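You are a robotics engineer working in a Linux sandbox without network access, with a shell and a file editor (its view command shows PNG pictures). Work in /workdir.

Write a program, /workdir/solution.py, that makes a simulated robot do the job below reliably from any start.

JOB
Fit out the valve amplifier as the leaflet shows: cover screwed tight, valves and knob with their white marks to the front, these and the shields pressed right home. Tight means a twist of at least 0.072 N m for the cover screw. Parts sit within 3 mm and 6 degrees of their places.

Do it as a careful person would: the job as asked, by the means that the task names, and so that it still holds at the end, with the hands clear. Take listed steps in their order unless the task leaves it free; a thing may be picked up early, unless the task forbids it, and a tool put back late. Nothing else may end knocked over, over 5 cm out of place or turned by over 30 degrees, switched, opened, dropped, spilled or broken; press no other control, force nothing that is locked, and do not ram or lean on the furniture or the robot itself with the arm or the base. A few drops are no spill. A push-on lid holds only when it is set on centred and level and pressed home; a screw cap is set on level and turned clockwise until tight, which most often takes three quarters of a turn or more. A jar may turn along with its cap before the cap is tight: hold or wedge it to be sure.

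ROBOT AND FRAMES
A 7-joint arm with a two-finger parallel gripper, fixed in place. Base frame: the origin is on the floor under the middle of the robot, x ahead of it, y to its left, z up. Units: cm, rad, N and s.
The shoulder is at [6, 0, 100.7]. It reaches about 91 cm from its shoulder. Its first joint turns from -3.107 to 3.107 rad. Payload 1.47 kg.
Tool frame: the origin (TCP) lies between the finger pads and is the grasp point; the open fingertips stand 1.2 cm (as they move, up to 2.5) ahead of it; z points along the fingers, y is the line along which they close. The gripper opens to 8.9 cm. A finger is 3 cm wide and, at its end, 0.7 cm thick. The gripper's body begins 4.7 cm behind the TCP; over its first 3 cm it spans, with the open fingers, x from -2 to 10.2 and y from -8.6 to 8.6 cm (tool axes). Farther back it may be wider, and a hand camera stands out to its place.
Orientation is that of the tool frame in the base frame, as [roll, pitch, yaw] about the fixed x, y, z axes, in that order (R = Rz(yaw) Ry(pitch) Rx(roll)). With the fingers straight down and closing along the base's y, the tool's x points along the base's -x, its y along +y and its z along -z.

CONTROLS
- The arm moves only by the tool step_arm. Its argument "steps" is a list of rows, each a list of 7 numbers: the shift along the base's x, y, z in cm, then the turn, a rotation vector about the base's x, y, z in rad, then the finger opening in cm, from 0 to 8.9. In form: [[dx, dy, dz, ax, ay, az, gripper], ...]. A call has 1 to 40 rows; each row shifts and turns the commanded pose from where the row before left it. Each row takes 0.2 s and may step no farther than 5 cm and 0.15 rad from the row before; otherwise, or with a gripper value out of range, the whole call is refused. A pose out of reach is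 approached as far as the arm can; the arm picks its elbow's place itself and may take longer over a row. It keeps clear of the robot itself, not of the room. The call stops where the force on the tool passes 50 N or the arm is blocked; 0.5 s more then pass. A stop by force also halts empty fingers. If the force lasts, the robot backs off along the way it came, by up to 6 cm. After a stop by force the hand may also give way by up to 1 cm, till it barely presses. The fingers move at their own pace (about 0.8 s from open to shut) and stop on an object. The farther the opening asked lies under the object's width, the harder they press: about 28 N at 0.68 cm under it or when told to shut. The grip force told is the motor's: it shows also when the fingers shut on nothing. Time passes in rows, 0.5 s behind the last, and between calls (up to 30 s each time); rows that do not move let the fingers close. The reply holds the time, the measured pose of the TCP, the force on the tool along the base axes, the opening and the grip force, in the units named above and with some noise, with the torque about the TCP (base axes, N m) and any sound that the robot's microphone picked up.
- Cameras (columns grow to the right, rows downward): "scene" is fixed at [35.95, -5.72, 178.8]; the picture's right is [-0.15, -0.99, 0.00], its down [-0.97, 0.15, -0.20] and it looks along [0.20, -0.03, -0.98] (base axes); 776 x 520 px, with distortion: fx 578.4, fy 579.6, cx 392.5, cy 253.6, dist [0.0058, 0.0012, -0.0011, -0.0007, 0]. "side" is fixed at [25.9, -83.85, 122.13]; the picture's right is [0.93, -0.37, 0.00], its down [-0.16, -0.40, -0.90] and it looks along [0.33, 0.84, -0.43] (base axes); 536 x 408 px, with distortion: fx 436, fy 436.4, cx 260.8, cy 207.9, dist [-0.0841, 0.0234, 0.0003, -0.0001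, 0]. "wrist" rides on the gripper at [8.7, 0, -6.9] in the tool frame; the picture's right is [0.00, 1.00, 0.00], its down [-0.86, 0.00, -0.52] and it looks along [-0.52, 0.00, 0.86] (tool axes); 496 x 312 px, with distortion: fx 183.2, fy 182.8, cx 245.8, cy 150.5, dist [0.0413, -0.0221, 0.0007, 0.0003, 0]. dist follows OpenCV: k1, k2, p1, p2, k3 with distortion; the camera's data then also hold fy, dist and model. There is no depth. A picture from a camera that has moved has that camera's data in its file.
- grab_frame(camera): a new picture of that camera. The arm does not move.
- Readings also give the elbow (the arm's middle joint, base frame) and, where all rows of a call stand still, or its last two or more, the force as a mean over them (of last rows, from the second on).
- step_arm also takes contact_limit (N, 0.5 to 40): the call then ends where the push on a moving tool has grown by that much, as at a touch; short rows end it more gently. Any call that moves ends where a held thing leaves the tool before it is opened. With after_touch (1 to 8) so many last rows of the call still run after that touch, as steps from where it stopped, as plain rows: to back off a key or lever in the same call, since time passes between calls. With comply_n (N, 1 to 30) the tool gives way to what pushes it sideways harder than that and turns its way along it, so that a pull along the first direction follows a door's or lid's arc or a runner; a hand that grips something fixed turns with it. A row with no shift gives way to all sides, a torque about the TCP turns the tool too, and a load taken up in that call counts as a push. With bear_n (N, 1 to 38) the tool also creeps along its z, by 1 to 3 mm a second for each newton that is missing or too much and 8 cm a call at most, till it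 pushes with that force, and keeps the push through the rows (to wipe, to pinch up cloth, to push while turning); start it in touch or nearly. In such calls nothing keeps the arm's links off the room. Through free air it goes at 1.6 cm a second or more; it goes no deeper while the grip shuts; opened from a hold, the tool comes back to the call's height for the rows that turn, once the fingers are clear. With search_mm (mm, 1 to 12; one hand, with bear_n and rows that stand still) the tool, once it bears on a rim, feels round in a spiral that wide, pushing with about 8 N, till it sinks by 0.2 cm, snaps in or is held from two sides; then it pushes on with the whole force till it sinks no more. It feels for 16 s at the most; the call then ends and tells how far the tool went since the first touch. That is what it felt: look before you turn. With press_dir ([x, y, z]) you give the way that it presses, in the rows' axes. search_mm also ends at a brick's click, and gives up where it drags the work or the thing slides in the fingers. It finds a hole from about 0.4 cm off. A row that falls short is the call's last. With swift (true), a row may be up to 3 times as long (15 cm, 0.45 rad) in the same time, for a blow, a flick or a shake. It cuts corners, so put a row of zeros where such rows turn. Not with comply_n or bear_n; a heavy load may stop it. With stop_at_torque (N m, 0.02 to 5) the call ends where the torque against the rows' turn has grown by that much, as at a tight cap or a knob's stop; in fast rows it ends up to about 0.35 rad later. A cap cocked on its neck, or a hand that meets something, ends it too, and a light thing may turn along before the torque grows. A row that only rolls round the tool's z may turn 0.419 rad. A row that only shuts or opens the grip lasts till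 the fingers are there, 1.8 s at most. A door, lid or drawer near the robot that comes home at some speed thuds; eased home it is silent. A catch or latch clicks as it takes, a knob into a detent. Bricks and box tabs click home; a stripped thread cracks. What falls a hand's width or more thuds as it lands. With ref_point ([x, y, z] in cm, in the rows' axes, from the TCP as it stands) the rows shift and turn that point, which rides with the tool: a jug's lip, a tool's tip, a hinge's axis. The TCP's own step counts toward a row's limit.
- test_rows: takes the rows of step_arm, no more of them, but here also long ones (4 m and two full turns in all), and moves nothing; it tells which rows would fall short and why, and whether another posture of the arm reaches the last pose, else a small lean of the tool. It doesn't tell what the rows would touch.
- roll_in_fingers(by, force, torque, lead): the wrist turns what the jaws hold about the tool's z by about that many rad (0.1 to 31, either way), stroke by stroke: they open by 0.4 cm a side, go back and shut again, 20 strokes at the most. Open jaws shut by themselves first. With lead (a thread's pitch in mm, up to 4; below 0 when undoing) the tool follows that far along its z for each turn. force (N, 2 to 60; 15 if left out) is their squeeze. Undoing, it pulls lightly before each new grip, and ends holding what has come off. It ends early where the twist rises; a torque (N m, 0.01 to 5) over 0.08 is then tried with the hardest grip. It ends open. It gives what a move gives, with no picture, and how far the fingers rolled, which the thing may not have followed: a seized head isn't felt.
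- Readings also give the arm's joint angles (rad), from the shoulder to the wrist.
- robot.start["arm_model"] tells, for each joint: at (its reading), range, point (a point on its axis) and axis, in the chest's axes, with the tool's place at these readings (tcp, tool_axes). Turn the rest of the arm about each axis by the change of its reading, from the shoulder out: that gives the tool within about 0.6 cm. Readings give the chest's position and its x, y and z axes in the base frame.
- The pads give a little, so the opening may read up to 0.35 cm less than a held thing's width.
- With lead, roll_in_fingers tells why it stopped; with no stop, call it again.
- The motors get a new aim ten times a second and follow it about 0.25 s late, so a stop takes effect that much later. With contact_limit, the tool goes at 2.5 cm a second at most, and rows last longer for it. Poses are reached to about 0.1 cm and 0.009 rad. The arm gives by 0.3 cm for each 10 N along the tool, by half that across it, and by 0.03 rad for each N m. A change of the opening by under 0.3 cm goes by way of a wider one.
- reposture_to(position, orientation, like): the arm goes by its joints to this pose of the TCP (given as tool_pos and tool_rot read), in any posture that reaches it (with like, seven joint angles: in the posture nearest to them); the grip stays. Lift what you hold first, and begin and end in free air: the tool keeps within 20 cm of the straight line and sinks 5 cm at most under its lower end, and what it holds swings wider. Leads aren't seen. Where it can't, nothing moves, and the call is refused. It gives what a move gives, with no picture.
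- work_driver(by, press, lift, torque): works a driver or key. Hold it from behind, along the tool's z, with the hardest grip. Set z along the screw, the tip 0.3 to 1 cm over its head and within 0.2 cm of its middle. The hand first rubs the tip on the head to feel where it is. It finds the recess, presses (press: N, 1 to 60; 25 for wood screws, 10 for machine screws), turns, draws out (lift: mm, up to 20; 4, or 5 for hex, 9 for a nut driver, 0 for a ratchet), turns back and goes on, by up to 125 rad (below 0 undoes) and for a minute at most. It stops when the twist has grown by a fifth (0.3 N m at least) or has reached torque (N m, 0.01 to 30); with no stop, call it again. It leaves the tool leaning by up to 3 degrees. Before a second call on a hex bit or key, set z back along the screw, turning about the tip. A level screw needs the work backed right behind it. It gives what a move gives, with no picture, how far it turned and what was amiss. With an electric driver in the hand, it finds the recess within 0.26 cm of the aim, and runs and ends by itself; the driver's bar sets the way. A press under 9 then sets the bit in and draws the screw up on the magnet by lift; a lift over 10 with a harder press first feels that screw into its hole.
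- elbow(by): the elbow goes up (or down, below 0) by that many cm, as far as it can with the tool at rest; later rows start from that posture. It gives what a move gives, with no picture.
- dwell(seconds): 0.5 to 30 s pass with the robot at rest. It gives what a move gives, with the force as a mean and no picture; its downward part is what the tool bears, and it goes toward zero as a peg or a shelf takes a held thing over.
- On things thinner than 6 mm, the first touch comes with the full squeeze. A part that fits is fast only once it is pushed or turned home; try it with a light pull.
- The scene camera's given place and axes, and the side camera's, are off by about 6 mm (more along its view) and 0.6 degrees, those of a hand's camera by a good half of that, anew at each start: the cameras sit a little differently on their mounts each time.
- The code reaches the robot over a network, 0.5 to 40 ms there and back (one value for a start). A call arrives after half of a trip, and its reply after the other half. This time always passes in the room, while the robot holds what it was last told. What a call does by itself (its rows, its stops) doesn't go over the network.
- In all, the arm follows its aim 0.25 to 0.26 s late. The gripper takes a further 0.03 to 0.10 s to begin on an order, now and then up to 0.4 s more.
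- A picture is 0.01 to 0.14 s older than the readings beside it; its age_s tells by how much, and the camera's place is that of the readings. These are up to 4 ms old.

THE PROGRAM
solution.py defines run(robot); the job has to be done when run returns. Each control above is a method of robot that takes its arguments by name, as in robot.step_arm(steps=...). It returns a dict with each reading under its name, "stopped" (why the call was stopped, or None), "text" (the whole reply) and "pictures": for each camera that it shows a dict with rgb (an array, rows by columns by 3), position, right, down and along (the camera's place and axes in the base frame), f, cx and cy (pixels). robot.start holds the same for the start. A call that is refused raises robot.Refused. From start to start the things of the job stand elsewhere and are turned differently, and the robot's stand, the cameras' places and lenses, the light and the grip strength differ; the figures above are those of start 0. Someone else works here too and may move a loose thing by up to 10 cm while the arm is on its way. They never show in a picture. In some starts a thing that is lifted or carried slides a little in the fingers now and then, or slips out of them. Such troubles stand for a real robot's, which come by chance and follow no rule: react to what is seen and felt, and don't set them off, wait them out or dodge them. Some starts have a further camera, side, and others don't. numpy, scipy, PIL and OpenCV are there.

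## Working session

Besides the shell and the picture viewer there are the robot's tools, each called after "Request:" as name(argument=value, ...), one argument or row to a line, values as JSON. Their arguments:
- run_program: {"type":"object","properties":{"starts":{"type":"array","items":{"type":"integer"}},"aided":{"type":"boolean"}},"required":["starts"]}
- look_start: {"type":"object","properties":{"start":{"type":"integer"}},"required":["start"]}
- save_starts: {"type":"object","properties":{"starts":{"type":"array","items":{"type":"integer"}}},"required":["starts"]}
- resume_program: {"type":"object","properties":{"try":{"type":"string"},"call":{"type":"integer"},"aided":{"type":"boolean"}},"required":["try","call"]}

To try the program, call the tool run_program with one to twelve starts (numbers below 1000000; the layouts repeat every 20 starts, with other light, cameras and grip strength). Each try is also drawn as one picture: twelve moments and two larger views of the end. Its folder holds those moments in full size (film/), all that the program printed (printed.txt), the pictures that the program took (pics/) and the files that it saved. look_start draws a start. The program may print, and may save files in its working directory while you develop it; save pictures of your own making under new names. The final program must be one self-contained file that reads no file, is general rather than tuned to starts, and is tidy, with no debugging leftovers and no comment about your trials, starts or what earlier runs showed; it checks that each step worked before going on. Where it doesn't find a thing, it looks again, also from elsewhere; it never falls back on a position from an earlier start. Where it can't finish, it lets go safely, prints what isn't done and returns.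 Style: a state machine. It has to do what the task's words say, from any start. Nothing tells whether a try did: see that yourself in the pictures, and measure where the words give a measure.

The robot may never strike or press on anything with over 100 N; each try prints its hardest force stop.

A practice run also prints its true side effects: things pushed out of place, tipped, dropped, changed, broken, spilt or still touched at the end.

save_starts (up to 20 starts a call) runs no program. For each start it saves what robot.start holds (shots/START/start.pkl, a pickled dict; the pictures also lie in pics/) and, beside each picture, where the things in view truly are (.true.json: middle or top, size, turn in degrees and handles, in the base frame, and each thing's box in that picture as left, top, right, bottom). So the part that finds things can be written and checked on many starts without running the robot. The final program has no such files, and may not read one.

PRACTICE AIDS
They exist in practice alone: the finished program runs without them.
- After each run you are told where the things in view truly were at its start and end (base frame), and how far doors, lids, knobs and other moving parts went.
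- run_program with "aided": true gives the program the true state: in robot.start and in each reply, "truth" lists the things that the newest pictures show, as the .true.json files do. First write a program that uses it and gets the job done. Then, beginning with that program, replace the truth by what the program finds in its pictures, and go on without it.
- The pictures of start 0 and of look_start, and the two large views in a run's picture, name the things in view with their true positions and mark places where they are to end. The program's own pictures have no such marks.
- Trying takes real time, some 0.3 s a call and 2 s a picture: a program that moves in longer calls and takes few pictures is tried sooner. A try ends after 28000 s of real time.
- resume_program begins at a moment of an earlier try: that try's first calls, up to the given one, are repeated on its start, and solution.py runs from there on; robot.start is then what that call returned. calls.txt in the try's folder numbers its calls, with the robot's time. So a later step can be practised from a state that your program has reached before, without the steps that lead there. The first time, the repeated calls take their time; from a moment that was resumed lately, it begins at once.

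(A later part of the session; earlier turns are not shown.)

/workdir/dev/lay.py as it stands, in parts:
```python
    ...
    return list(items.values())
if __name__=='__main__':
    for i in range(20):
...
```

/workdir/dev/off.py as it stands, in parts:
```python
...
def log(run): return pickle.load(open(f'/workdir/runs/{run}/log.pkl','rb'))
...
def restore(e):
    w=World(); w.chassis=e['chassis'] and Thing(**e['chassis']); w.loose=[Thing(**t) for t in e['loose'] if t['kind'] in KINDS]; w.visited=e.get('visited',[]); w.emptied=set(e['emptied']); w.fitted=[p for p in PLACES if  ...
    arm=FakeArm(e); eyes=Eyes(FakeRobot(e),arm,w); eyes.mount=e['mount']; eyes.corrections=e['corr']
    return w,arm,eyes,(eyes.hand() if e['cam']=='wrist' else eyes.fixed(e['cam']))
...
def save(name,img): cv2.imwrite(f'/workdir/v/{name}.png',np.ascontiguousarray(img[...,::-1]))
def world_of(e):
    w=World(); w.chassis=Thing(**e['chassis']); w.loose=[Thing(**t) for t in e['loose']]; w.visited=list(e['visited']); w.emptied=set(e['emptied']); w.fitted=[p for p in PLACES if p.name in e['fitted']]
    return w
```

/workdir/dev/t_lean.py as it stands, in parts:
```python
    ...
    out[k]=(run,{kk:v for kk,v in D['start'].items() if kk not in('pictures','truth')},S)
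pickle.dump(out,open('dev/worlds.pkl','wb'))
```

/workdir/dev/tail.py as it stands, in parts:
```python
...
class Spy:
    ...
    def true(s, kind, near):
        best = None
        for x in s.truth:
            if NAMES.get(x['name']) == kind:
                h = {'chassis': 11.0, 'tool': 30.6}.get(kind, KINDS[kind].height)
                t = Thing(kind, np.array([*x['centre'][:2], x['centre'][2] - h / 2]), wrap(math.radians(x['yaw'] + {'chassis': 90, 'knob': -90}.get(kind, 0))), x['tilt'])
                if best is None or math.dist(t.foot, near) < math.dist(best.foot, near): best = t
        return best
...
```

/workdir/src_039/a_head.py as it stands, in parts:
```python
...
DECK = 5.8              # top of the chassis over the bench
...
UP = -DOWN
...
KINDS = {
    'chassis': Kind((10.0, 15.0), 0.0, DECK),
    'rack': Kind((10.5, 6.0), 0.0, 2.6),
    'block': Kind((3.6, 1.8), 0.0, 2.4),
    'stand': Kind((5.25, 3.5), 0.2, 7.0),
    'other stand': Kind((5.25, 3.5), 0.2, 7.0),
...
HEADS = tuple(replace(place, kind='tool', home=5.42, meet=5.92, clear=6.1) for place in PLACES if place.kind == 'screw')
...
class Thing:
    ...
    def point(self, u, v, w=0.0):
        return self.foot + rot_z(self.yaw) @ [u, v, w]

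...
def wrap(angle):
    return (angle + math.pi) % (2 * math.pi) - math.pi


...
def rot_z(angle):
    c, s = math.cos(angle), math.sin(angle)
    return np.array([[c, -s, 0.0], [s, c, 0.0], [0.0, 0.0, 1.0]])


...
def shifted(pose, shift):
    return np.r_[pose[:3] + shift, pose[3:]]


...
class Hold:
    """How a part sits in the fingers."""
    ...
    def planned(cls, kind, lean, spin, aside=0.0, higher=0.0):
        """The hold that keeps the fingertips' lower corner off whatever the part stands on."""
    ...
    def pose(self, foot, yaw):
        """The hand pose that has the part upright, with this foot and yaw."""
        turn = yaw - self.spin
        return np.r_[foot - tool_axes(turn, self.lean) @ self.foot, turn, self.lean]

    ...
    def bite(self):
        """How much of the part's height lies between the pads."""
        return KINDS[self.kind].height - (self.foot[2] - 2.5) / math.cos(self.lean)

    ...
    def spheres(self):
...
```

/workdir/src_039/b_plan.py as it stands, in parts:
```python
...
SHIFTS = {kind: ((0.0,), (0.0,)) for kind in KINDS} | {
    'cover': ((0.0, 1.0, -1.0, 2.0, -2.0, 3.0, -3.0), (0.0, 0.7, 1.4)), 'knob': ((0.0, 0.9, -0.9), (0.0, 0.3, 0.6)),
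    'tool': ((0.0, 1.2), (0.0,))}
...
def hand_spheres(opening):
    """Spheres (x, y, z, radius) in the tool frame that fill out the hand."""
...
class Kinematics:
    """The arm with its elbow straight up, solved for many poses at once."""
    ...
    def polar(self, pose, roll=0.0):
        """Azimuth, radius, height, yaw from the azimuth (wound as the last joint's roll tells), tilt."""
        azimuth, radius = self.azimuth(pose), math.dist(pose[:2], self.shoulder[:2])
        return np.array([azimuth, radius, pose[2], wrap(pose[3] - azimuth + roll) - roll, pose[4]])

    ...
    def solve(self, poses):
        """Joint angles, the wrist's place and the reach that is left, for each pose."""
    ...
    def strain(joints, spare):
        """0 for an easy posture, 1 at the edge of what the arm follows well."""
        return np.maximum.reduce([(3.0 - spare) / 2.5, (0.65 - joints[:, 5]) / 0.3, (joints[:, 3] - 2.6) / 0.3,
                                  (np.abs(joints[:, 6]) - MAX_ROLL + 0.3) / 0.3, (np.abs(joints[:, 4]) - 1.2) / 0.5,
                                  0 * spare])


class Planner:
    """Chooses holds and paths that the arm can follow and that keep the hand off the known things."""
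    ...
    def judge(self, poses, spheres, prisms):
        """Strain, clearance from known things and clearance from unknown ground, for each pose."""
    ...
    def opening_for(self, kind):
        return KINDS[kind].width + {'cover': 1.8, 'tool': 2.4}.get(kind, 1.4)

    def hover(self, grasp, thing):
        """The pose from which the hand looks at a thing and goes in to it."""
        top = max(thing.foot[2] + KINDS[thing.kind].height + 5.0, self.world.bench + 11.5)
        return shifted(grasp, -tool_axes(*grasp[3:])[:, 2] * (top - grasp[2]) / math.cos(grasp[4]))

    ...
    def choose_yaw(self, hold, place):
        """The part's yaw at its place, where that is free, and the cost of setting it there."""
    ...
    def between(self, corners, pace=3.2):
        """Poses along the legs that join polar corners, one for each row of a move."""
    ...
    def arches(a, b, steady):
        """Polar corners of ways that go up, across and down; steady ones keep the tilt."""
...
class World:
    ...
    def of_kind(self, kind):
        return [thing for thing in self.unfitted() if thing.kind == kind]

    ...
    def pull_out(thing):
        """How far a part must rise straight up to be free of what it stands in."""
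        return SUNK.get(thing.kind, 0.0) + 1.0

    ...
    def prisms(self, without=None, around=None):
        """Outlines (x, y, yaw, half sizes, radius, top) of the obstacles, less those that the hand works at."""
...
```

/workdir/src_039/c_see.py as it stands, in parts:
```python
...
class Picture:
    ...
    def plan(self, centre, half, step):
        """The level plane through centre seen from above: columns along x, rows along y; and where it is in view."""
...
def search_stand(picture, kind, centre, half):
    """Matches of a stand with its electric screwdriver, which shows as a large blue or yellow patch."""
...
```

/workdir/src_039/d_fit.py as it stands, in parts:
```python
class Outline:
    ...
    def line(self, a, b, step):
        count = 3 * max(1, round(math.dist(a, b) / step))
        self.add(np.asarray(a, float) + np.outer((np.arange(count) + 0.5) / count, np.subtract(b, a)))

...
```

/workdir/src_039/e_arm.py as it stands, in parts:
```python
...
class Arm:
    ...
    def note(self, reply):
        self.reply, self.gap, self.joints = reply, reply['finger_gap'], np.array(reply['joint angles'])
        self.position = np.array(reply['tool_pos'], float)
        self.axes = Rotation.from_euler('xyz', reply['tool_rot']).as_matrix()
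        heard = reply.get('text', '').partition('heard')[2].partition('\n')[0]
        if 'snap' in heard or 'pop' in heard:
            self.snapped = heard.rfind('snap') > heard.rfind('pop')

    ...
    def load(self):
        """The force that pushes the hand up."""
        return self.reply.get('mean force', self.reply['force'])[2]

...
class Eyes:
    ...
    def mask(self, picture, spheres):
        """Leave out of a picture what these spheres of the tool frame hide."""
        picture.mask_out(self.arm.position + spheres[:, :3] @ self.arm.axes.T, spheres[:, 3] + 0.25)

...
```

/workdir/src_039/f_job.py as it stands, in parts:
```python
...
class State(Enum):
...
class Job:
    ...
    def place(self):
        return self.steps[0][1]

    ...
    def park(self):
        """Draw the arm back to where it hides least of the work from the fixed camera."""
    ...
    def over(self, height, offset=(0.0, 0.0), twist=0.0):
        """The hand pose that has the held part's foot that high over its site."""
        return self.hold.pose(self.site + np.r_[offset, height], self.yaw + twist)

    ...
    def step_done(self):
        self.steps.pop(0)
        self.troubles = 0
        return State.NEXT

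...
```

View /workdir/runs/039_start141/film.png

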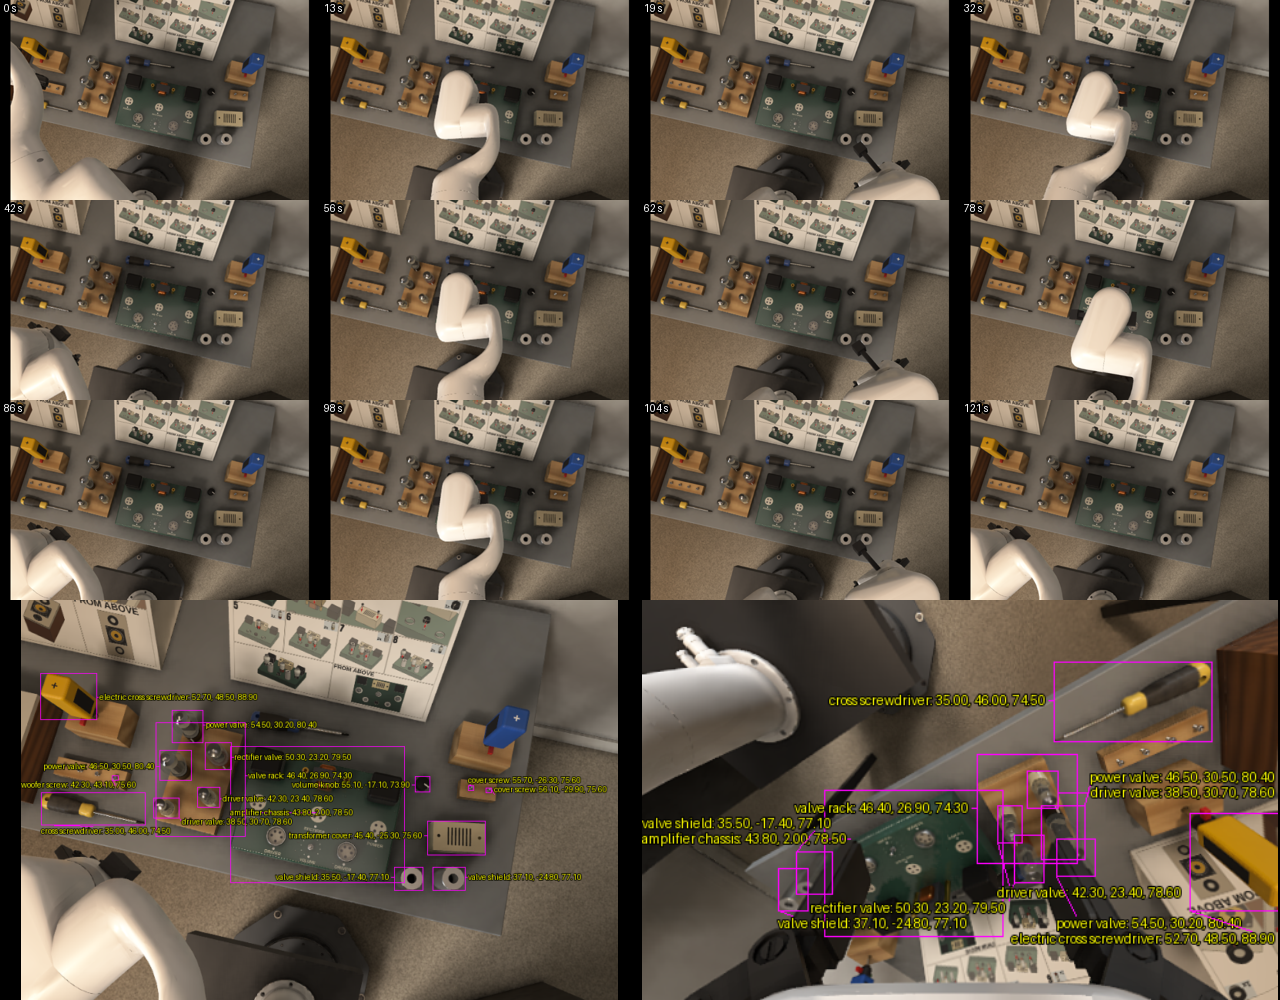

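```bash
cd /workdir && cat > dev/t1.py <<'E'
exec(open('dev/off.py').read())
D=log('039_start141'); kin=Kinematics(D['start'])
for e in D['log'][:3]: print(e['n'],e['state'],e['cam'],e['reply']['tool_pos'],e['reply']['joint angles'])
e=D['log'][1]; w,arm,eyes,P=restore(e); pl=Planner(kin,w)
print(w.chassis, arm.pose, kin.solve(arm.pose[None]))
target=w.chassis.point(-1.5,0,DECK)
g=pl.view(target,arm.pose,21.0,yaws=[0.0],tilts=[0.35]); print(g, kin.solve(g[None]))
sp=hand_spheres(8.9); pr=w.prisms()
a,b=kin.polar(arm.pose,arm.joints[6]),kin.polar(g)
for c in list(pl.arches(a,b,False))[:8]:
    path=pl.between(c); s,gap,u,r=pl.judge(path,sp,pr); print(len(path),s.round(2),gap.min().round(1),np.abs(np.diff(r)).max().round(2))
# other stand
P=restore(D['log'][0])[3]
for k in ('stand','other stand'):
    print(k,search_stand(P,k,np.r_[w.chassis.foot],55.0))
view,seen=P.plan(w.chassis.foot+UP*16,55.0,0.4)
ix=np.round((np.array([52.7,48.5])-w.chassis.foot[:2])/0.4+(len(view)-1)/2).astype(int)
print((view[ix[1]-8:ix[1]+9:2,ix[0]-8:ix[0]+9:2,1]-np.median(view[...,1])).round(2)); print(view[ix[1]-8:ix[1]+9:2,ix[0]-8:ix[0]+9:2,2].round(2))
D=log('039_start144')
ims=[]
for e in D['log']:
    if e['n'] in (47,71,135,139):
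        w,arm,eyes,P=restore(e); h=Hold(**e['hold']); eyes.mask(P,h.spheres()); im=P.rgb.copy(); im[P.free==0]//=2; ims.append(im); print(e['n'],e['state'],arm.pose)
print([(e['n'],e['state']) for e in D['log'] if e['n']>100])
save('a',np.hstack(ims[:2]))
E
python3 dev/t1.py; grep -v "^      #.* foot" runs/039_start144/trace.txt | cut -c1-200 | tail -32
```

```text
2 survey scene [23.54, 24.39, 104.04] [0.808, -0.623, 0.105, 2.381, 0.063, 1.379, -1.77]
4 calibrate wrist [41.74, 3.61, 93.79] [0.346, -0.346, -0.18, 2.47, -0.185, 1.021, -1.477]
9 survey scene [25.69, -22.77, 103.87] [-0.808, -0.616, -0.035, 2.384, -0.024, 1.374, -1.632]
Thing(kind='chassis', foot=array([43.49,  1.93, 73.  ]), yaw=-0.00249358881264925, score=0.7761114835739136, hole=None) [41.74  3.61 93.79  1.75 -0.1 ] (array([[ 0.15, -0.34,  0.  ,  2.47, -0.12,  1.01, -1.53]]), array([[ 33.88,   4.36, 118.38]]), array([31.58]))
[33.63  1.48 86.29  0.05  0.35] (array([[ 0.05, -0.45,  0.  ,  2.75,  0.  ,  0.49, -0.  ]]), array([[ 18.05,   0.65, 106.86]]), array([51.34]))
15 [0.   0.   0.   0.   0.07 0.21 0.37 0.54 0.72 0.9  1.09 1.26 1.05 0.79 0.53] 5.3 0.19
18 [0.   0.   0.   0.   0.   0.02 0.15 0.28 0.43 0.58 0.73 0.89 1.04 1.18 1.23 1.   0.74 0.53] 5.3 0.17
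20 [0.   0.   0.   0.   0.   0.   0.   0.   0.06 0.2  0.34 0.49 0.64 0.79 0.93 1.06 1.26 1.02 0.76 0.53] 5.3 0.16
22 [0.   0.   0.   0.   0.   0.   0.   0.   0.   0.   0.   0.09 0.23 0.38 0.52 0.65 0.77 1.03 1.27 1.04 0.77 0.53] 5.3 0.16
25 [0.   0.   0.   0.   0.   0.   0.   0.   0.   0.   0.   0.   0.   0.   0.   0.   0.13 0.26 0.38 0.67 0.95 1.21 1.08 0.79 0.53] 5.3 0.16
27 [0.   0.   0.   0.   0.   0.   0.   0.   0.   0.   0.   0.   0.   0.   0.   0.   0.   0.   0.   0.   0.28 0.59 0.89 1.17 1.11 0.8  0.53] 5.3 0.15
30 [0.   0.   0.   0.   0.   0.   0.   0.   0.   0.   0.   0.   0.   0.   0.   0.   0.   0.   0.   0.   0.   0.   0.05 0.36 0.66 0.94 1.2  1.08 0.79 0.53] 5.3 0.15
stand [Thing(kind='stand', foot=array([ 63.95, -27.43,  73.  ]), yaw=np.float64(1.466076571675237), score=0.8108211755752563, hole=None)]
other stand [Thing(kind='other stand', foot=array([52.69, 48.94, 73.  ]), yaw=np.float64(1.8849555921538759), score=0.6725760698318481, hole=None)]
[[0.68 1.29 0.8  0.74 0.75 0.74 0.06 0.03 0.03]
 [1.19 1.41 0.63 0.04 0.03 0.6  0.24 0.03 0.03]
 [0.8  1.24 1.15 0.05 0.01 0.14 0.68 0.03 0.03]
 [0.66 1.14 1.45 0.43 0.02 0.02 0.64 0.21 0.02]
 [0.63 1.13 1.34 1.01 0.1  0.09 0.22 0.69 0.03]
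 [0.15 0.94 1.17 1.5  1.11 1.11 1.09 1.12 0.19]
 [0.14 0.63 1.14 1.45 1.36 1.28 1.28 1.27 0.81]
 [0.46 0.58 1.09 1.26 1.46 1.43 1.42 1.45 1.35]
 [0.47 0.48 0.93 1.13 1.1  1.28 1.34 1.35 1.29]]
[[ 0.22  0.88  0.48  0.43  0.44  0.43  0.05  0.03  0.05]
 [-0.18  1.01  0.38 -0.01  0.02  0.3   0.12  0.04  0.02]
 [ 0.13  0.89  0.78  0.03 -0.    0.06  0.4   0.04  0.03]
 [ 0.25  0.8   1.05  0.24  0.01 -0.01  0.38  0.12  0.04]
 [ 0.23  0.8   0.97  0.66  0.05  0.01  0.09  0.42  0.03]
 [ 0.05  0.64  0.83  1.08  0.74  0.73  0.72  0.75  0.11]
 [ 0.01  0.37  0.8   1.06  0.94  0.87  0.87  0.86  0.52]
 [-0.02  0.13  0.76  0.9   1.05  1.01  1.    1.03  0.94]
 [-0.05  0.    0.6   0.79  0.74  0.88  0.94  0.96  0.9 ]]
47 carry [ 65.49 -11.92  89.81  -0.26   0.23]
71 carry [65.28 -4.21 89.93  0.78  0.34]
139 recover [ 70.57 -42.08  94.93  -0.56   0.33]
[(101, 'carry'), (104, 'recover'), (106, 'carry'), (109, 'recover'), (111, 'put_back'), (114, 'recover'), (116, 'put_back'), (119, 'recover'), (121, 'put_back'), (124, 'recover'), (126, 'put_back'), (129, 'recover'), (131, 'put_back'), (134, 'recover'), (136, 'put_back'), (139, 'recover'), (141, 'put_back'), (144, 'recover'), (146, 'put_back')]
   fit chassis [58.79 -8.02 72.98] s=0.00 err [-0.01 -0.02 -0.02] yaw -0.4 tilt 0
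#106 t=152.9 feel_in left screw
feel_in: the cover does not show
#106 t=152.9 give_up left screw
#106 t=152.9 recover left screw
#109 t=155.0 put_back left screw
put_back: the block is not in sight
#111 t=163.1 recover left screw
#114 t=166.3 put_back left screw
put_back: the block is not in sight
#116 t=168.6 recover left screw
#119 t=171.8 put_back left screw
put_back: the block is not in sight
#121 t=174.1 recover left screw
#124 t=177.2 put_back left screw
put_back: the block is not in sight
#126 t=179.5 recover left screw
#129 t=182.6 put_back left screw
put_back: the block is not in sight
#131 t=184.9 recover left screw
#134 t=187.9 put_back left screw
put_back: the block is not in sight
#136 t=190.1 recover left screw
#139 t=193.2 put_back left screw
put_back: the block is not in sight
#141 t=195.5 recover left screw
#144 t=198.5 put_back left screw
put_back: the block is not in sight
#146 t=200.8 give_up left screw
      #147 step_arm {'contact_limit': 3.0} t=203.7 p=[70.62, -42.23, 79.36] F=[-0.1, -0.3, 1.2] gap=0.89 gf=24.9 ['stopped in row 11: the force on the tool changed by as much as was asked; the command
#148 t=204.8 finish left screw
Not done: fit the left screw, tighten the right screw, tighten the left screw, put back the screwdriver, fit the knob, fit the rectifier, fit the right driver valve, fit the left driver valve, fit the
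```

View /workdir/v/a.png

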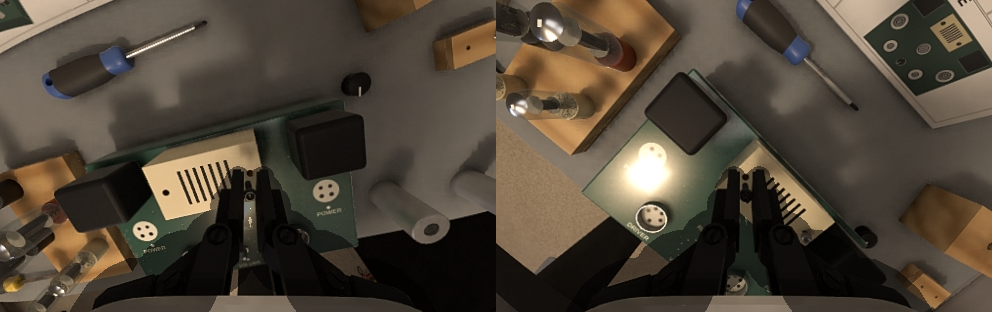

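```bash
cd /workdir && ls shots | tr '\n' ' '; ls dev; cat > dev/t2.py <<'E'
import glob,json,pickle,re,collections
import numpy as np
R=collections.defaultdict(dict)
for d in glob.glob('shots/*'):
    s=int(d.split('/')[1])
    for f in glob.glob(d+'/pics/*.true.json'):
        T=json.load(open(f)); T=T if isinstance(T,list) else T.get('things',T)
        for x in T:
            if x['name']=='amplifier chassis': R[s%20][s]=(x['centre'][0],x['centre'][1],x['yaw'])
for l in sorted(R): print(l,sorted(R[l].items()))
E
python3 dev/t2.py | cut -c1-330
```

```text
0 1 10 11 12 13 14 15 16 17 18 19 2 20 21 22 23 24 25 26 27 28 29 3 30 31 32 33 34 35 36 37 38 39 4 40 41 42 43 44 45 46 47 48 49 5 50 51 52 53 54 55 56 57 58 59 6 7 8 9 ba.py
ba2.py
base.py
cam.py
cone.pkl
dr.py
e1.py
e10.py
e11.py
e12.py
e13.py
e14.py
e15.py
e2.py
e3.py
e4.py
e5.py
e6.py
e7.py
e8.py
e9.py
ed.py
k0.py
lay.py
m0.pkl
marks.pkl
mk.sh
mont.py
moved.py
off.py
pk.py
pk2.py
rs.py
sh.pkl
t1.py
t_cal.py
t_carry.py
t_ch.py
t_coarse.py
t_cone.py
t_dist.py
t_drift.py
t_drv.py
t_far.py
t_far2.py
t_far3.py
t_fit.py
t_hand.py
t_hand2.py
t_held.py
t_knob.py
t_lean.py
t_line.py
t_low.py
t_mark.py
t_mark2.py
t_mark3.py
t_mark4.py
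t_plan.py
t_sh.py
t_shape.py
t_shape2.py
t_stripe.py
t_tall.py
t_tool.py
t_tool2.py
t_tool3.py
t_top.py
t_vh.py
t_vh2.py
t_vh3.py
t_vh4.py
t_vh5.py
t_yaws.py
tail.py
tr.sh
tw.py
v_fallen.py
v_fit.py
v_knob.py
v_knob2.py
v_pics.py
v_rect.py
v_rect2.py
v_t2.py
v_tool.py
v_toolfit.py
v_toolmask.py
v_valve.py
vh.pkl
worlds.pkl
x1.py
x10.py
x2.py
x3.py
x4.py
x5.py
x6.py
x7.py
x8.py
x9.py
xk.sh
xlib.py
y1.py
0 [(0, (53.8, -8.0, -90.0)), (20, (53.8, -8.0, -90.0)), (40, (53.8, -8.0, -90.0))]
1 [(1, (43.8, 2.0, -90.0)), (21, (43.8, 2.0, -90.0)), (41, (43.8, 2.0, -90.0))]
2 [(2, (63.8, 7.0, -90.0)), (22, (63.8, 7.0, -90.0)), (42, (63.8, 7.0, -90.0))]
3 [(3, (53.8, -3.0, -90.0)), (23, (53.8, -3.0, -90.0)), (43, (53.8, -3.0, -90.0))]
4 [(4, (58.8, -8.0, -90.0)), (24, (58.8, -8.0, -90.0)), (44, (58.8, -8.0, -90.0))]
5 [(5, (53.8, -3.0, -90.0)), (25, (53.8, -3.0, -90.0)), (45, (53.8, -3.0, -90.0))]
6 [(6, (43.8, -13.0, -90.0)), (26, (43.8, -13.0, -90.0)), (46, (43.8, -13.0, -90.0))]
7 [(7, (65.7, -2.4, -80.0)), (27, (65.7, -2.4, -80.0)), (47, (65.7, -2.4, -80.0))]
8 [(8, (63.8, -3.0, -90.0)), (28, (63.8, -3.0, -90.0)), (48, (63.8, -3.0, -90.0))]
9 [(9, (60.1, -6.9, -87.0)), (29, (60.1, -6.9, -87.0)), (49, (60.1, -6.9, -87.0))]
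10 [(10, (63.8, -8.0, -90.0)), (30, (63.8, -8.0, -90.0)), (50, (63.8, -8.0, -90.0))]
11 [(11, (60.4, 1.2, 90.0)), (31, (60.4, 1.2, 90.0)), (51, (60.4, 1.2, 90.0))]
12 [(12, (58.8, -8.0, -90.0)), (32, (58.8, -8.0, -90.0)), (52, (58.8, -8.0, -90.0))]
13 [(13, (32.4, -29.6, -135.0)), (33, (32.4, -29.6, -135.0)), (53, (32.4, -29.6, -135.0))]
14 [(14, (53.8, -8.0, -90.0)), (34, (53.8, -8.0, -90.0)), (54, (53.8, -8.0, -90.0))]
15 [(15, (48.8, -3.0, -90.0)), (35, (48.8, -3.0, -90.0)), (55, (48.8, -3.0, -90.0))]
16 [(16, (58.8, 2.0, -90.0)), (36, (58.8, 2.0, -90.0)), (56, (58.8, 2.0, -90.0))]
17 [(17, (63.8, -3.0, -90.0)), (37, (63.8, -3.0, -90.0)), (57, (63.8, -3.0, -90.0))]
18 [(18, (58.8, 2.0, -90.0)), (38, (58.8, 2.0, -90.0)), (58, (58.8, 2.0, -90.0))]
19 [(19, (48.8, 2.0, -90.0)), (39, (48.8, 2.0, -90.0)), (59, (48.8, 2.0, -90.0))]
```

```bash
cd /workdir && cat dev/ed.py && cat > dev/sim.py <<'E'
# planning-only simulation of the whole job on shifted layouts
exec(open('dev/off.py').read())
import copy, time, collections
W=pickle.load(open('dev/worlds.pkl','rb'))
class Ref(Exception): pass
class SimRobot:
    Refused=Ref
    def __init__(s,start): s.start=start
class SimArm(Arm):
    def __init__(s,start,kin):
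        s.note(start); s.opening=8.9; s.snapped=False; s.kin=kin; s.reply=dict(stopped=None,text='',force=[0,0,0]); s.rows=0; s.notes=[]
    def step(s,rows,**o):
        P=[]
        for r in rows:
            s.position=s.position+r[:3]; s.axes=Rotation.from_rotvec(r[3:6]).as_matrix()@s.axes; s.rows+=1; P.append(s.pose)
            j=s.kin.solve(s.pose[None])[0][0]; j[6]=s.joints[6]+wrap(j[6]-s.joints[6]); s.joints=j
        j,_,spare=s.kin.solve(np.array(P)); st=s.kin.strain(j,spare)
        if st.max()>1.25 or abs(s.joints[6])>3.05: s.notes.append(f'strain {st.max():.2f} {j[np.argmax(st)][3:].round(2)} sp {spare[np.argmax(st)]:.1f} in {s.job.state}')
        w=s.job.hold and KINDS[s.job.hold.kind].width
        s.gap=w-0.1 if w and w-1.01<=s.opening<w else s.opening
        return True
    def reposture(s,j): pass
    def align(s,pose,point,tolerance=0): s.line(pose)
class SimEyes:
    def __init__(s,w): s.world=w; s.mount=0
    def hand(s): return None
    fixed=lambda s,c:None
    def mask(s,*a): pass
    def correct(s,*a): pass
    def take_stock(s,p,centre,half,kinds=None): return [t for t in s.world.loose if np.abs(t.foot-centre)[:2].max()<half and (kinds is None or t.kind in kinds)]
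    def part(s,p,t,shift): return replace(t,score=0.8),True
    def held(s,*a): return None
    def refind_chassis(s,p): return None
    def fit_chassis(s,p,g): return replace(g,score=0)
class SimJob(Job):
    def seat(s):
        s.arm.line(s.over(s.place.home)); s.arm.snapped=True; return State.RELEASE
    set_down=feel_in=press_in=seat
    def drive(s):
        s.arm.line(s.over(s.place.home)); s.arm.line(s.over(s.place.clear+0.6)); return s.step_done()
    def survey(s):
        s.park(); s.surveys+=1; return State.NEXT if s.calibrated else State.CALIBRATE
    def sweep(s): return State.NEXT
    def lower(s,offset=(0,0)): s.arm.line(s.over(s.place.home))
for _s in State:
    if _s is not State.DONE:
        def mk(n,f):
            def g(s): s.state=n+' '+(s.place.name if s.steps else ''); return f(s)
            return g
        setattr(SimJob,_s.name.lower(),mk(_s.name.lower(),getattr(SimJob,_s.name.lower())))
def simulate(lay,shift,turn,rng):
    global find_chassis,calibrate
    run,start,states=W[lay]; e=states['cover']; w=world_of(e)
    c=w.chassis.foot.copy()
    for t in [w.chassis]+w.loose:
        t.foot=c+rot_z(turn)@(t.foot-c)+np.r_[shift,0]; t.yaw+=turn; t.score=0.8
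    for t in w.loose: t.foot=t.foot+np.r_[rng.normal(0,0.3,2),0]; t.yaw+=rng.normal(0,0.05)
    job=SimJob(SimRobot(start)); job.world=job.planner.world=w; job.arm=SimArm(start,job.kin); job.arm.job=job; job.eyes=SimEyes(w)
    find_chassis=lambda *a: w.chassis; calibrate=lambda p,ch,m:(m,ch,0)
    import io,contextlib
    out=io.StringIO(); t0=time.process_time()
    with contextlib.redirect_stdout(out): job.run()
    far=max(math.dist(t.foot[:2],(6,0)) for t in world_of(e).loose if t.kind!='other stand')
    return job,out.getvalue().splitlines(),time.process_time()-t0
if __name__=='__main__':
    seed,n,amp=int(sys.argv[1]),int(sys.argv[2]),float(sys.argv[3]); rng=np.random.default_rng(seed)
    for k in range(n):
        lay=(k+10*(seed%2))%20; shift=rng.uniform(-amp,amp,2); turn=rng.normal(0,0.02)
        r=math.dist(W[lay][2]['cover']['chassis']['foot'][:2]+shift,(6,0))
        if not 36<r<61: continue
        job,lines,dt=simulate(lay,shift,turn,np.random.default_rng(seed*1000+k))
        ok=not job.undone
        print(lay,k,shift.round(2),round(turn,3),f'r={r:.0f}','ok' if ok else 'FAIL '+job.undone[0][1].name,job.arm.rows,f'{dt:.0f}s',dict(collections.Counter(l[:60] for l in lines[:-1])) or '',job.arm.notes[:3] or '',flush=True)
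E
(timeout 550 python3 dev/sim.py 0 20 6 > /tmp/s0.txt 2>&1 &  timeout 550 python3 dev/sim.py 1 20 6 > /tmp/s1.txt 2>&1; wait); cat /tmp/s0.txt /tmp/s1.txt | cut -c1-300
```

```text
def sub(path, old, new):
    path='/workdir/src/'+[f for f in __import__('os').listdir('/workdir/src') if f.startswith(path) and f.endswith('.py')][0]
    s=open(path).read(); assert s.count(old)==1,(path,old,s.count(old)); open(path,'w').write(s.replace(old,new))
Traceback (most recent call last):
  File "/workdir/dev/sim.py", line 71, in <module>
    job,lines,dt=simulate(lay,shift,turn,np.random.default_rng(seed*1000+k))
                 ~~~~~~~~^^^^^^^^^^^^^^^^^^^^^^^^^^^^^^^^^^^^^^^^^^^^^^^^^^^
  File "/workdir/dev/sim.py", line 62, in simulate
    with contextlib.redirect_stdout(out): job.run()
                                          ~~~~~~~^^
  File "/tmp/sol_cat.py", line 1431, in run
    state = getattr(self, state.name.lower())()
  File "/workdir/dev/sim.py", line 48, in g
    def g(s): s.state=n+' '+(s.place.name if s.steps else ''); return f(s)
                                                                      ~^^^
  File "/workdir/dev/sim.py", line 42, in survey
    s.park(); s.surveys+=1; return State.NEXT if s.calibrated else State.CALIBRATE
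    ~~~~~~^^
  File "/tmp/sol_cat.py", line 1470, in park
    data, here = self.robot.start['pictures']['scene'], self.kin.polar(self.arm.pose, self.arm.joints[6])
                 ~~~~~~~~~~~~~~~~^^^^^^^^^^^^
KeyError: 'pictures'
Traceback (most recent call last):
  File "/workdir/dev/sim.py", line 71, in <module>
    job,lines,dt=simulate(lay,shift,turn,np.random.default_rng(seed*1000+k))
                 ~~~~~~~~^^^^^^^^^^^^^^^^^^^^^^^^^^^^^^^^^^^^^^^^^^^^^^^^^^^
  File "/workdir/dev/sim.py", line 62, in simulate
    with contextlib.redirect_stdout(out): job.run()
                                          ~~~~~~~^^
  File "/tmp/sol_cat.py", line 1431, in run
    state = getattr(self, state.name.lower())()
  File "/workdir/dev/sim.py", line 48, in g
    def g(s): s.state=n+' '+(s.place.name if s.steps else ''); return f(s)
                                                                      ~^^^
  File "/workdir/dev/sim.py", line 42, in survey
    s.park(); s.surveys+=1; return State.NEXT if s.calibrated else State.CALIBRATE
    ~~~~~~^^
  File "/tmp/sol_cat.py", line 1470, in park
    data, here = self.robot.start['pictures']['scene'], self.kin.polar(self.arm.pose, self.arm.joints[6])
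                 ~~~~~~~~~~~~~~~~^^^^^^^^^^^^
KeyError: 'pictures'
```

```bash
cd /workdir && sed -i "s|    run,start,states=W\[lay\]; e=|    start=pickle.load(open(f'shots/{lay}/start.pkl','rb')); run,_,states=W[lay]; e=|" dev/sim.py
(timeout 550 python3 dev/sim.py 0 20 6 > /tmp/s0.txt 2>&1 &  timeout 550 python3 dev/sim.py 1 20 6 > /tmp/s1.txt 2>&1; wait); cat /tmp/s0.txt /tmp/s1.txt | cut -c1-300
```

```text
0 0 [ 1.64 -2.76] 0.013 r=51 ok 1405 4s {'carry: there is no clear way': 1} 
2 2 [1.28 2.75] -0.014 r=60 ok 1175 4s  
3 3 [5.22 3.79] 0.001 r=53 ok 1318 4s {'carry: there is no clear way': 1} 
4 4 [ 4.29 -5.6 ] -0.025 r=59 FAIL right screw 476 1s {'locate: the hand has no room at the tool': 8} 
5 5 [-3.89  4.36] -0.006 r=44 ok 1282 3s  
6 6 [-2.4  -0.93] -0.003 r=38 ok 1335 4s  
7 7 [-4.51  2.05] 0.007 r=55 ok 1244 3s  
8 8 [ 1.38 -1.4 ] -0.015 r=59 ok 1295 4s  
9 9 [5.77 2.23] 0.004 r=60 FAIL right screw 457 1s {'locate: the hand has no room at the tool': 8} ['strain 2.13 [ 2.22  0.    1.52 -3.14] sp 24.8 in survey cover']
10 10 [ 2.26 -1.33] -0.003 r=61 FAIL right screw 461 1s {'locate: the hand has no room at the tool': 8} 
11 11 [2.66 0.3 ] 0.007 r=57 FAIL rectifier 715 4s {'approach: there is no clear way': 8} ['strain 2.00 [ 2.16 -0.    1.48 -3.1 ] sp 23.3 in survey cover']
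12 12 [-0.17  4.67] 0.016 r=53 ok 1241 4s  
13 13 [-1.71  0.86] 0.03 r=38 ok 1317 4s {'carry: there is no clear way': 1} 
14 14 [ 1.13 -1.95] 0.005 r=50 ok 1345 3s  
15 15 [ 4.68 -3.27] 0.039 r=48 ok 1277 3s  
16 16 [-4.99  3.99] 0.007 r=48 ok 1171 4s  
17 17 [-3.13  4.52] 0.013 r=55 ok 1225 3s  
18 18 [-1.97 -4.2 ] 0.009 r=51 ok 1219 4s  
19 19 [ 3.56 -3.23] -0.013 r=46 ok 1203 3s  
10 0 [0.14 5.41] 0.007 r=58 ok 1383 4s  
11 1 [ 5.38 -2.26] 0.009 r=60 FAIL left power valve 1330 4s {'locate: the hand has no room at the power': 8} ['strain 2.00 [ 2.16 -0.    1.48 -3.1 ] sp 23.3 in survey cover']
12 2 [ 3.93 -1.09] 0.007 r=57 ok 1275 4s  
14 4 [-2.04  3.46] -0.01 r=46 ok 1281 3s  
15 5 [-0.56 -4.39] -0.006 r=43 ok 1248 3s  
16 6 [-3.56 -2.85] 0.0 r=49 ok 1222 3s  
17 7 [-2.64 -0.18] 0.02 r=55 ok 1261 3s  
18 8 [5.54 2.7 ] -0.003 r=59 FAIL knob 648 7s {'locate: the hand has no room at the knob': 8} 
19 9 [-2.68 -4.07] 0.004 r=40 ok 1241 3s  
0 10 [-4.61  1.48] -0.008 r=44 ok 1323 3s {'carry: there is no clear way': 1} 
1 11 [1.36 5.01] 0.013 r=40 ok 1158 3s  
2 12 [ 0.34 -0.49] 0.003 r=59 ok 1328 4s  
3 13 [1.7  4.23] -0.014 r=49 ok 1214 4s  
4 14 [-2.88  4.08] -0.002 r=50 ok 1294 4s  
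5 15 [0.13 3.04] -0.01 r=48 ok 1285 3s  
6 16 [3.84 2.2 ] 0.006 r=43 ok 1310 4s  
7 17 [-3.7   3.63] -0.01 r=56 ok 1226 3s  
8 18 [-5.02  4.26] 0.018 r=53 ok 1222 4s  
9 19 [ 4.52 -0.34] -0.006 r=59 FAIL right screw 455 1s {'locate: the hand has no room at the tool': 8} ['strain 2.13 [ 2.22  0.    1.52 -3.14] sp 24.8 in survey cover']
```

```bash
cd /workdir && cat > dev/t3.py <<'E'
exec(open('dev/sim.py').read().split("if __name__")[0])
for lay in range(20):
    w=world_of(W[lay][2]['cover']); r=lambda t:round(math.dist(t.foot[:2],(6,0)))
    print(lay,'ch',r(w.chassis),{k:[r(t) for t in w.of_kind(k)] for k in ('tool','screw','knob','power','cover')})
kin=Kinematics(pickle.load(open('shots/0/start.pkl','rb')))
for z in (76,83,92,99):
    row=[]
    for tilt in range(0,91,10):
        rs=np.arange(40,95,0.5); P=np.c_[6+rs,0*rs,0*rs+z,0*rs,0*rs+math.radians(tilt)]; j,_,sp=kin.solve(P); ok=kin.strain(j,sp)<=1
        row.append((tilt,rs[ok].min() if ok.any() else None,rs[ok].max() if ok.any() else None))
    print(z,[(t,a and float(a),b and float(b)) for t,a,b in row])
E
python3 dev/t3.py
```

```text
0 ch 48 {'tool': [76], 'screw': [69, 68], 'knob': [54], 'power': [60, 68], 'cover': [55]}
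1 ch 38 {'tool': [64], 'screw': [58, 56], 'knob': [52], 'power': [51, 57], 'cover': [47]}
2 ch 58 {'tool': [80], 'screw': [73, 71], 'knob': [76], 'power': [66, 73], 'cover': [63]}
3 ch 48 {'tool': [72], 'screw': [67, 64], 'knob': [64], 'power': [63, 71], 'cover': [55]}
4 ch 53 {'tool': [81], 'screw': [77, 75], 'knob': [69], 'power': [58, 65], 'cover': [63]}
5 ch 48 {'tool': [72], 'screw': [67, 66], 'knob': [69], 'power': [60, 67], 'cover': [55]}
6 ch 40 {'tool': [64], 'screw': [70, 67], 'knob': [53], 'power': [49, 56], 'cover': [57]}
7 ch 60 {'tool': [81], 'screw': [76, 74], 'knob': [64], 'power': [65, 72], 'cover': [68]}
8 ch 58 {'tool': [79], 'screw': [75, 74], 'knob': [72], 'power': [64, 71], 'cover': [66]}
9 ch 55 {'tool': [83], 'screw': [75, 72], 'knob': [70], 'power': [63, 71], 'cover': [64]}
10 ch 58 {'tool': [86], 'screw': [73, 71], 'knob': [73], 'power': [71, 77], 'cover': [66]}
11 ch 54 {'tool': [78], 'screw': [69, 67], 'knob': [64], 'power': [71, 78], 'cover': [57]}
12 ch 53 {'tool': [81], 'screw': [69, 67], 'knob': [70], 'power': [55, 63], 'cover': [62]}
13 ch 40 {'tool': [68], 'screw': [61, 59], 'knob': [54], 'power': [47, 54], 'cover': [44]}
14 ch 48 {'tool': [77], 'screw': [71, 69], 'knob': [56], 'power': [61, 69], 'cover': [62]}
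15 ch 43 {'tool': [70], 'screw': [62, 61], 'knob': [65], 'power': [53, 60], 'cover': [51]}
16 ch 53 {'tool': [76], 'screw': [71, 69], 'knob': [68], 'power': [63, 70], 'cover': [59]}
17 ch 58 {'tool': [81], 'screw': [76, 74], 'knob': [71], 'power': [64, 72], 'cover': [64]}
18 ch 53 {'tool': [75], 'screw': [70, 69], 'knob': [69], 'power': [61, 68], 'cover': [58]}
19 ch 43 {'tool': [66], 'screw': [60, 59], 'knob': [55], 'power': [54, 61], 'cover': [49]}
76 [(0, 40.0, 71.5), (10, 53.5, 76.0), (20, 68.0, 79.5), (30, 65.5, 82.5), (40, 85.0, 85.0), (50, None, None), (60, None, None), (70, None, None), (80, None, None), (90, None, None)]
83 [(0, 40.0, 71.5), (10, 40.0, 75.5), (20, 61.0, 79.5), (30, 75.5, 83.0), (40, 84.5, 85.5), (50, None, None), (60, None, None), (70, None, None), (80, None, None), (90, None, None)]
92 [(0, 40.0, 69.5), (10, 40.0, 74.5), (20, 40.0, 78.5), (30, 66.5, 82.5), (40, 61.5, 85.5), (50, 88.0, 88.0), (60, None, None), (70, None, None), (80, None, None), (90, None, None)]
99 [(0, 40.0, 67.5), (10, 40.0, 72.5), (20, 40.0, 77.0), (30, 40.0, 81.0), (40, 74.5, 84.5), (50, 71.0, 87.5), (60, None, None), (70, None, None), (80, None, None), (90, None, None)]
```

```bash
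cd /workdir && cat > dev/t4.py <<'E'
exec(open('dev/sim.py').read().split("if __name__")[0])
def why(job,thing,place):
    pl=job.planner; spheres,prisms=hand_spheres(pl.opening_for(thing.kind)),job.world.prisms(without=thing)
    spins=np.radians(np.arange(-180,180,{'cover':180,'tool':90}.get(thing.kind,10))); rows=[]
    for aside,higher in itertools.product(*SHIFTS[thing.kind]):
      for lean,spin in itertools.product(np.radians(np.arange(-60,76,5)),spins):
        h=Hold.planned(thing.kind,lean,spin,aside,higher); g=h.pose(thing.foot,thing.yaw); hv=pl.hover(g,thing)
        P=np.array([g,(2*g+hv)/3,hv,shifted(g,UP*job.world.pull_out(thing))]); s,gap,u,_=pl.judge(P,spheres,prisms); j,_,sp=job.kin.solve(P)
        bad=max(s.max()-1,0)+max(0.15-gap.min(),0)+max(0.4-h.bite(),0)
        rows.append((round(bad,2),round(math.degrees(lean)),round(job.kin.polar(g)[3],2),aside,higher,s.round(1),j[:,5].round(2),sp.round(1),gap.min().round(2),h))
    rows.sort(key=lambda r:r[0])
    print(thing.kind,'r',math.dist(thing.foot[:2],(6,0)))
    for r in rows[:7]: print('  ',*r[:-1],'set',[round(pl.choose_yaw(r[-1],p)[1],1) for p in (HEADS if thing.kind=='tool' else [place])])
for seed,k,lay,shift,turn in ((0,4,4,(4.29,-5.6),-0.025),(0,9,9,(5.77,2.23),0.004),(1,1,11,(5.38,-2.26),0.009),(1,8,18,(5.54,2.7),-0.003)):
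    job,lines,dt=simulate(lay,np.array(shift),turn,np.random.default_rng(seed*1000+k)); p=job.undone[0][1]
    for t in job.world.of_kind(p.kind): why(job,t,p)
E
python3 dev/t4.py
```

```text
tool r 86.33555719777199
   0 75 -0.75 1.2 0.0 [0.9 0.8 0.5 0.9] [0.87 1.   1.31 0.88] [ 0.7  5.7 11.7  0.7] 7.09 set [0.5, 0.3]
   0.04 70 -0.75 1.2 0.0 [1.  0.6 0.4 1. ] [0.85 0.92 1.13 0.88] [0.5 4.3 9.8 0.4] 7.83 set [0.3, 0.1]
   0.16 75 -0.74 0.0 0.0 [1.2 0.8 0.5 1.1] [0.86 0.99 1.29 0.88] [ 0.1  5.2 11.5  0.1] 7.39 set [0.6, 0.3]
   0.2 65 -0.75 1.2 0.0 [1.1 0.3 0.2 1.2] [0.85 0.88 1.03 0.93] [ 0.3  3.2  7.8 -0. ] 8.51 set [0.1, 0.1]
   0.25 70 -0.74 0.0 0.0 [1.2 0.5 0.4 1.2] [0.86 0.91 1.11 0.9 ] [-0.   3.7  9.4 -0.1] 8.17 set [0.3, 0.1]
   0.42 60 -0.75 1.2 0.0 [1.2 0.3 0.  1.4] [0.89 0.86 0.97 0.95] [-0.1  2.2  6.1 -0.6] 9.23 set [0.0, 0.1]
   0.42 75 0.84 1.2 0.0 [1.4 0.6 0.3 1.4] [1.   1.11 1.42 1.02] [-0.5  3.5  7.1 -0.6] 10.15 set [0.5, 0.3]
tool r 87.67602855772489
   0.13 45 0.12 1.2 0.0 [0.8 0.9 1.  1.1] [0.47 0.38 0.34 0.67] [1.  3.5 8.2 0.2] 9.75 set [0.0, 0.0]
   0.36 -60 -3.02 1.2 0.0 [1.3 1.3 1.4 1.3] [0.26 0.46 0.24 0.26] [ 0.1 -0.4  6.2  0.8] 8.28 set [0.1, 0.1]
   0.46 -55 -3.02 0.0 0.0 [1.5 1.4 1.3 1. ] [0.21 0.23 0.27 0.34] [1.5 2.8 6.4 1.2] 9.83 set [0.1, 0.1]
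   0.46 55 0.12 0.0 0.0 [1.5 1.4 1.3 1. ] [0.21 0.23 0.27 0.34] [1.5 2.8 6.4 1.2] 9.83 set [0.0, 0.0]
   0.51 -50 -3.02 0.0 0.0 [1.  1.3 1.5 1.3] [0.37 0.25 0.2  0.54] [0.8 3.9 9.6 0.3] 9.78 set [0.1, 0.1]
   0.51 50 0.12 0.0 0.0 [0.9 1.3 1.5 1.1] [0.37 0.25 0.2  0.54] [0.8 3.9 9.6 0.3] 9.78 set [0.0, 0.0]
   0.52 -60 -3.02 0.0 0.0 [1.5 1.2 1.4 1.5] [0.35 0.43 0.23 0.19] [-0.6  0.1  7.2  1.8] 9.09 set [0.1, 0.1]
power r 82.39137825408697
   0 -60 2.58 0.0 0.0 [0.6 0.7 0.7 0.5] [0.54 0.58 0.68 0.55] [ 3.4  6.8 13.2  3.6] 1.87 set [inf]
   0 -60 2.41 0.0 0.0 [0.4 0.4 0.3 0.3] [0.75 0.78 0.89 0.75] [2.1 4.8 9.5 2.3] 2.44 set [inf]
   0 -55 2.58 0.0 0.0 [0.4 0.4 0.4 0.4] [0.52 0.54 0.61 0.53] [ 3.1  6.  11.3  3.4] 2.86 set [inf]
   0 -55 2.41 0.0 0.0 [0.5 0.  0.  0.4] [0.74 0.75 0.83 0.75] [1.8 4.1 8.  2. ] 1.8 set [inf]
   0 -50 -2.48 0.0 0.0 [0.4 0.  0.  0.3] [0.65 0.66 0.71 0.67] [2.1 4.2 8.1 2.2] 1.19 set [inf]
   0 -50 2.58 0.0 0.0 [0.4 0.4 0.2 0.3] [0.53 0.54 0.58 0.55] [2.8 5.2 9.7 3. ] 3.88 set [inf]
   0 -50 2.41 0.0 0.0 [0.6 0.  0.  0.6] [0.75 0.75 0.81 0.77] [1.4 3.3 6.7 1.5] 2.54 set [inf]
knob r 74.05496006107228
   0.24 -10 2.13 0.0 0.3 [0.9 0.8 0.8 0.9] [1.11 1.14 1.22 1.12] [0.8 1.  1.1 0.8] -0.09 set [0.0]
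   0.24 -10 2.13 0.0 0.6 [0.9 0.8 0.8 0.9] [1.11 1.14 1.22 1.13] [0.8 1.  1.1 0.8] -0.09 set [0.0]
   0.29 -10 1.97 0.9 0.0 [1.3 1.2 1.3 1.3] [1.27 1.32 1.41 1.29] [-0.2 -0.1 -0.2 -0.2] 0.31 set [0.0]
   0.29 -10 1.97 0.9 0.3 [1.3 1.2 1.3 1.3] [1.28 1.32 1.41 1.29] [-0.2 -0.1 -0.2 -0.2] 0.41 set [0.0]
   0.29 -10 1.97 0.9 0.6 [1.3 1.2 1.3 1.3] [1.28 1.32 1.41 1.3 ] [-0.2 -0.1 -0.2 -0.2] 0.41 set [0.0]
   0.31 5 -0.48 0.0 0.6 [1.  0.9 0.9 1. ] [1.15 1.18 1.26 1.17] [0.5 0.7 0.6 0.5] -0.16 set [inf]
   0.35 -10 2.13 0.0 0.0 [0.9 0.8 0.8 0.9] [1.11 1.13 1.21 1.12] [0.8 1.  1.1 0.8] -0.2 set [0.0]
```

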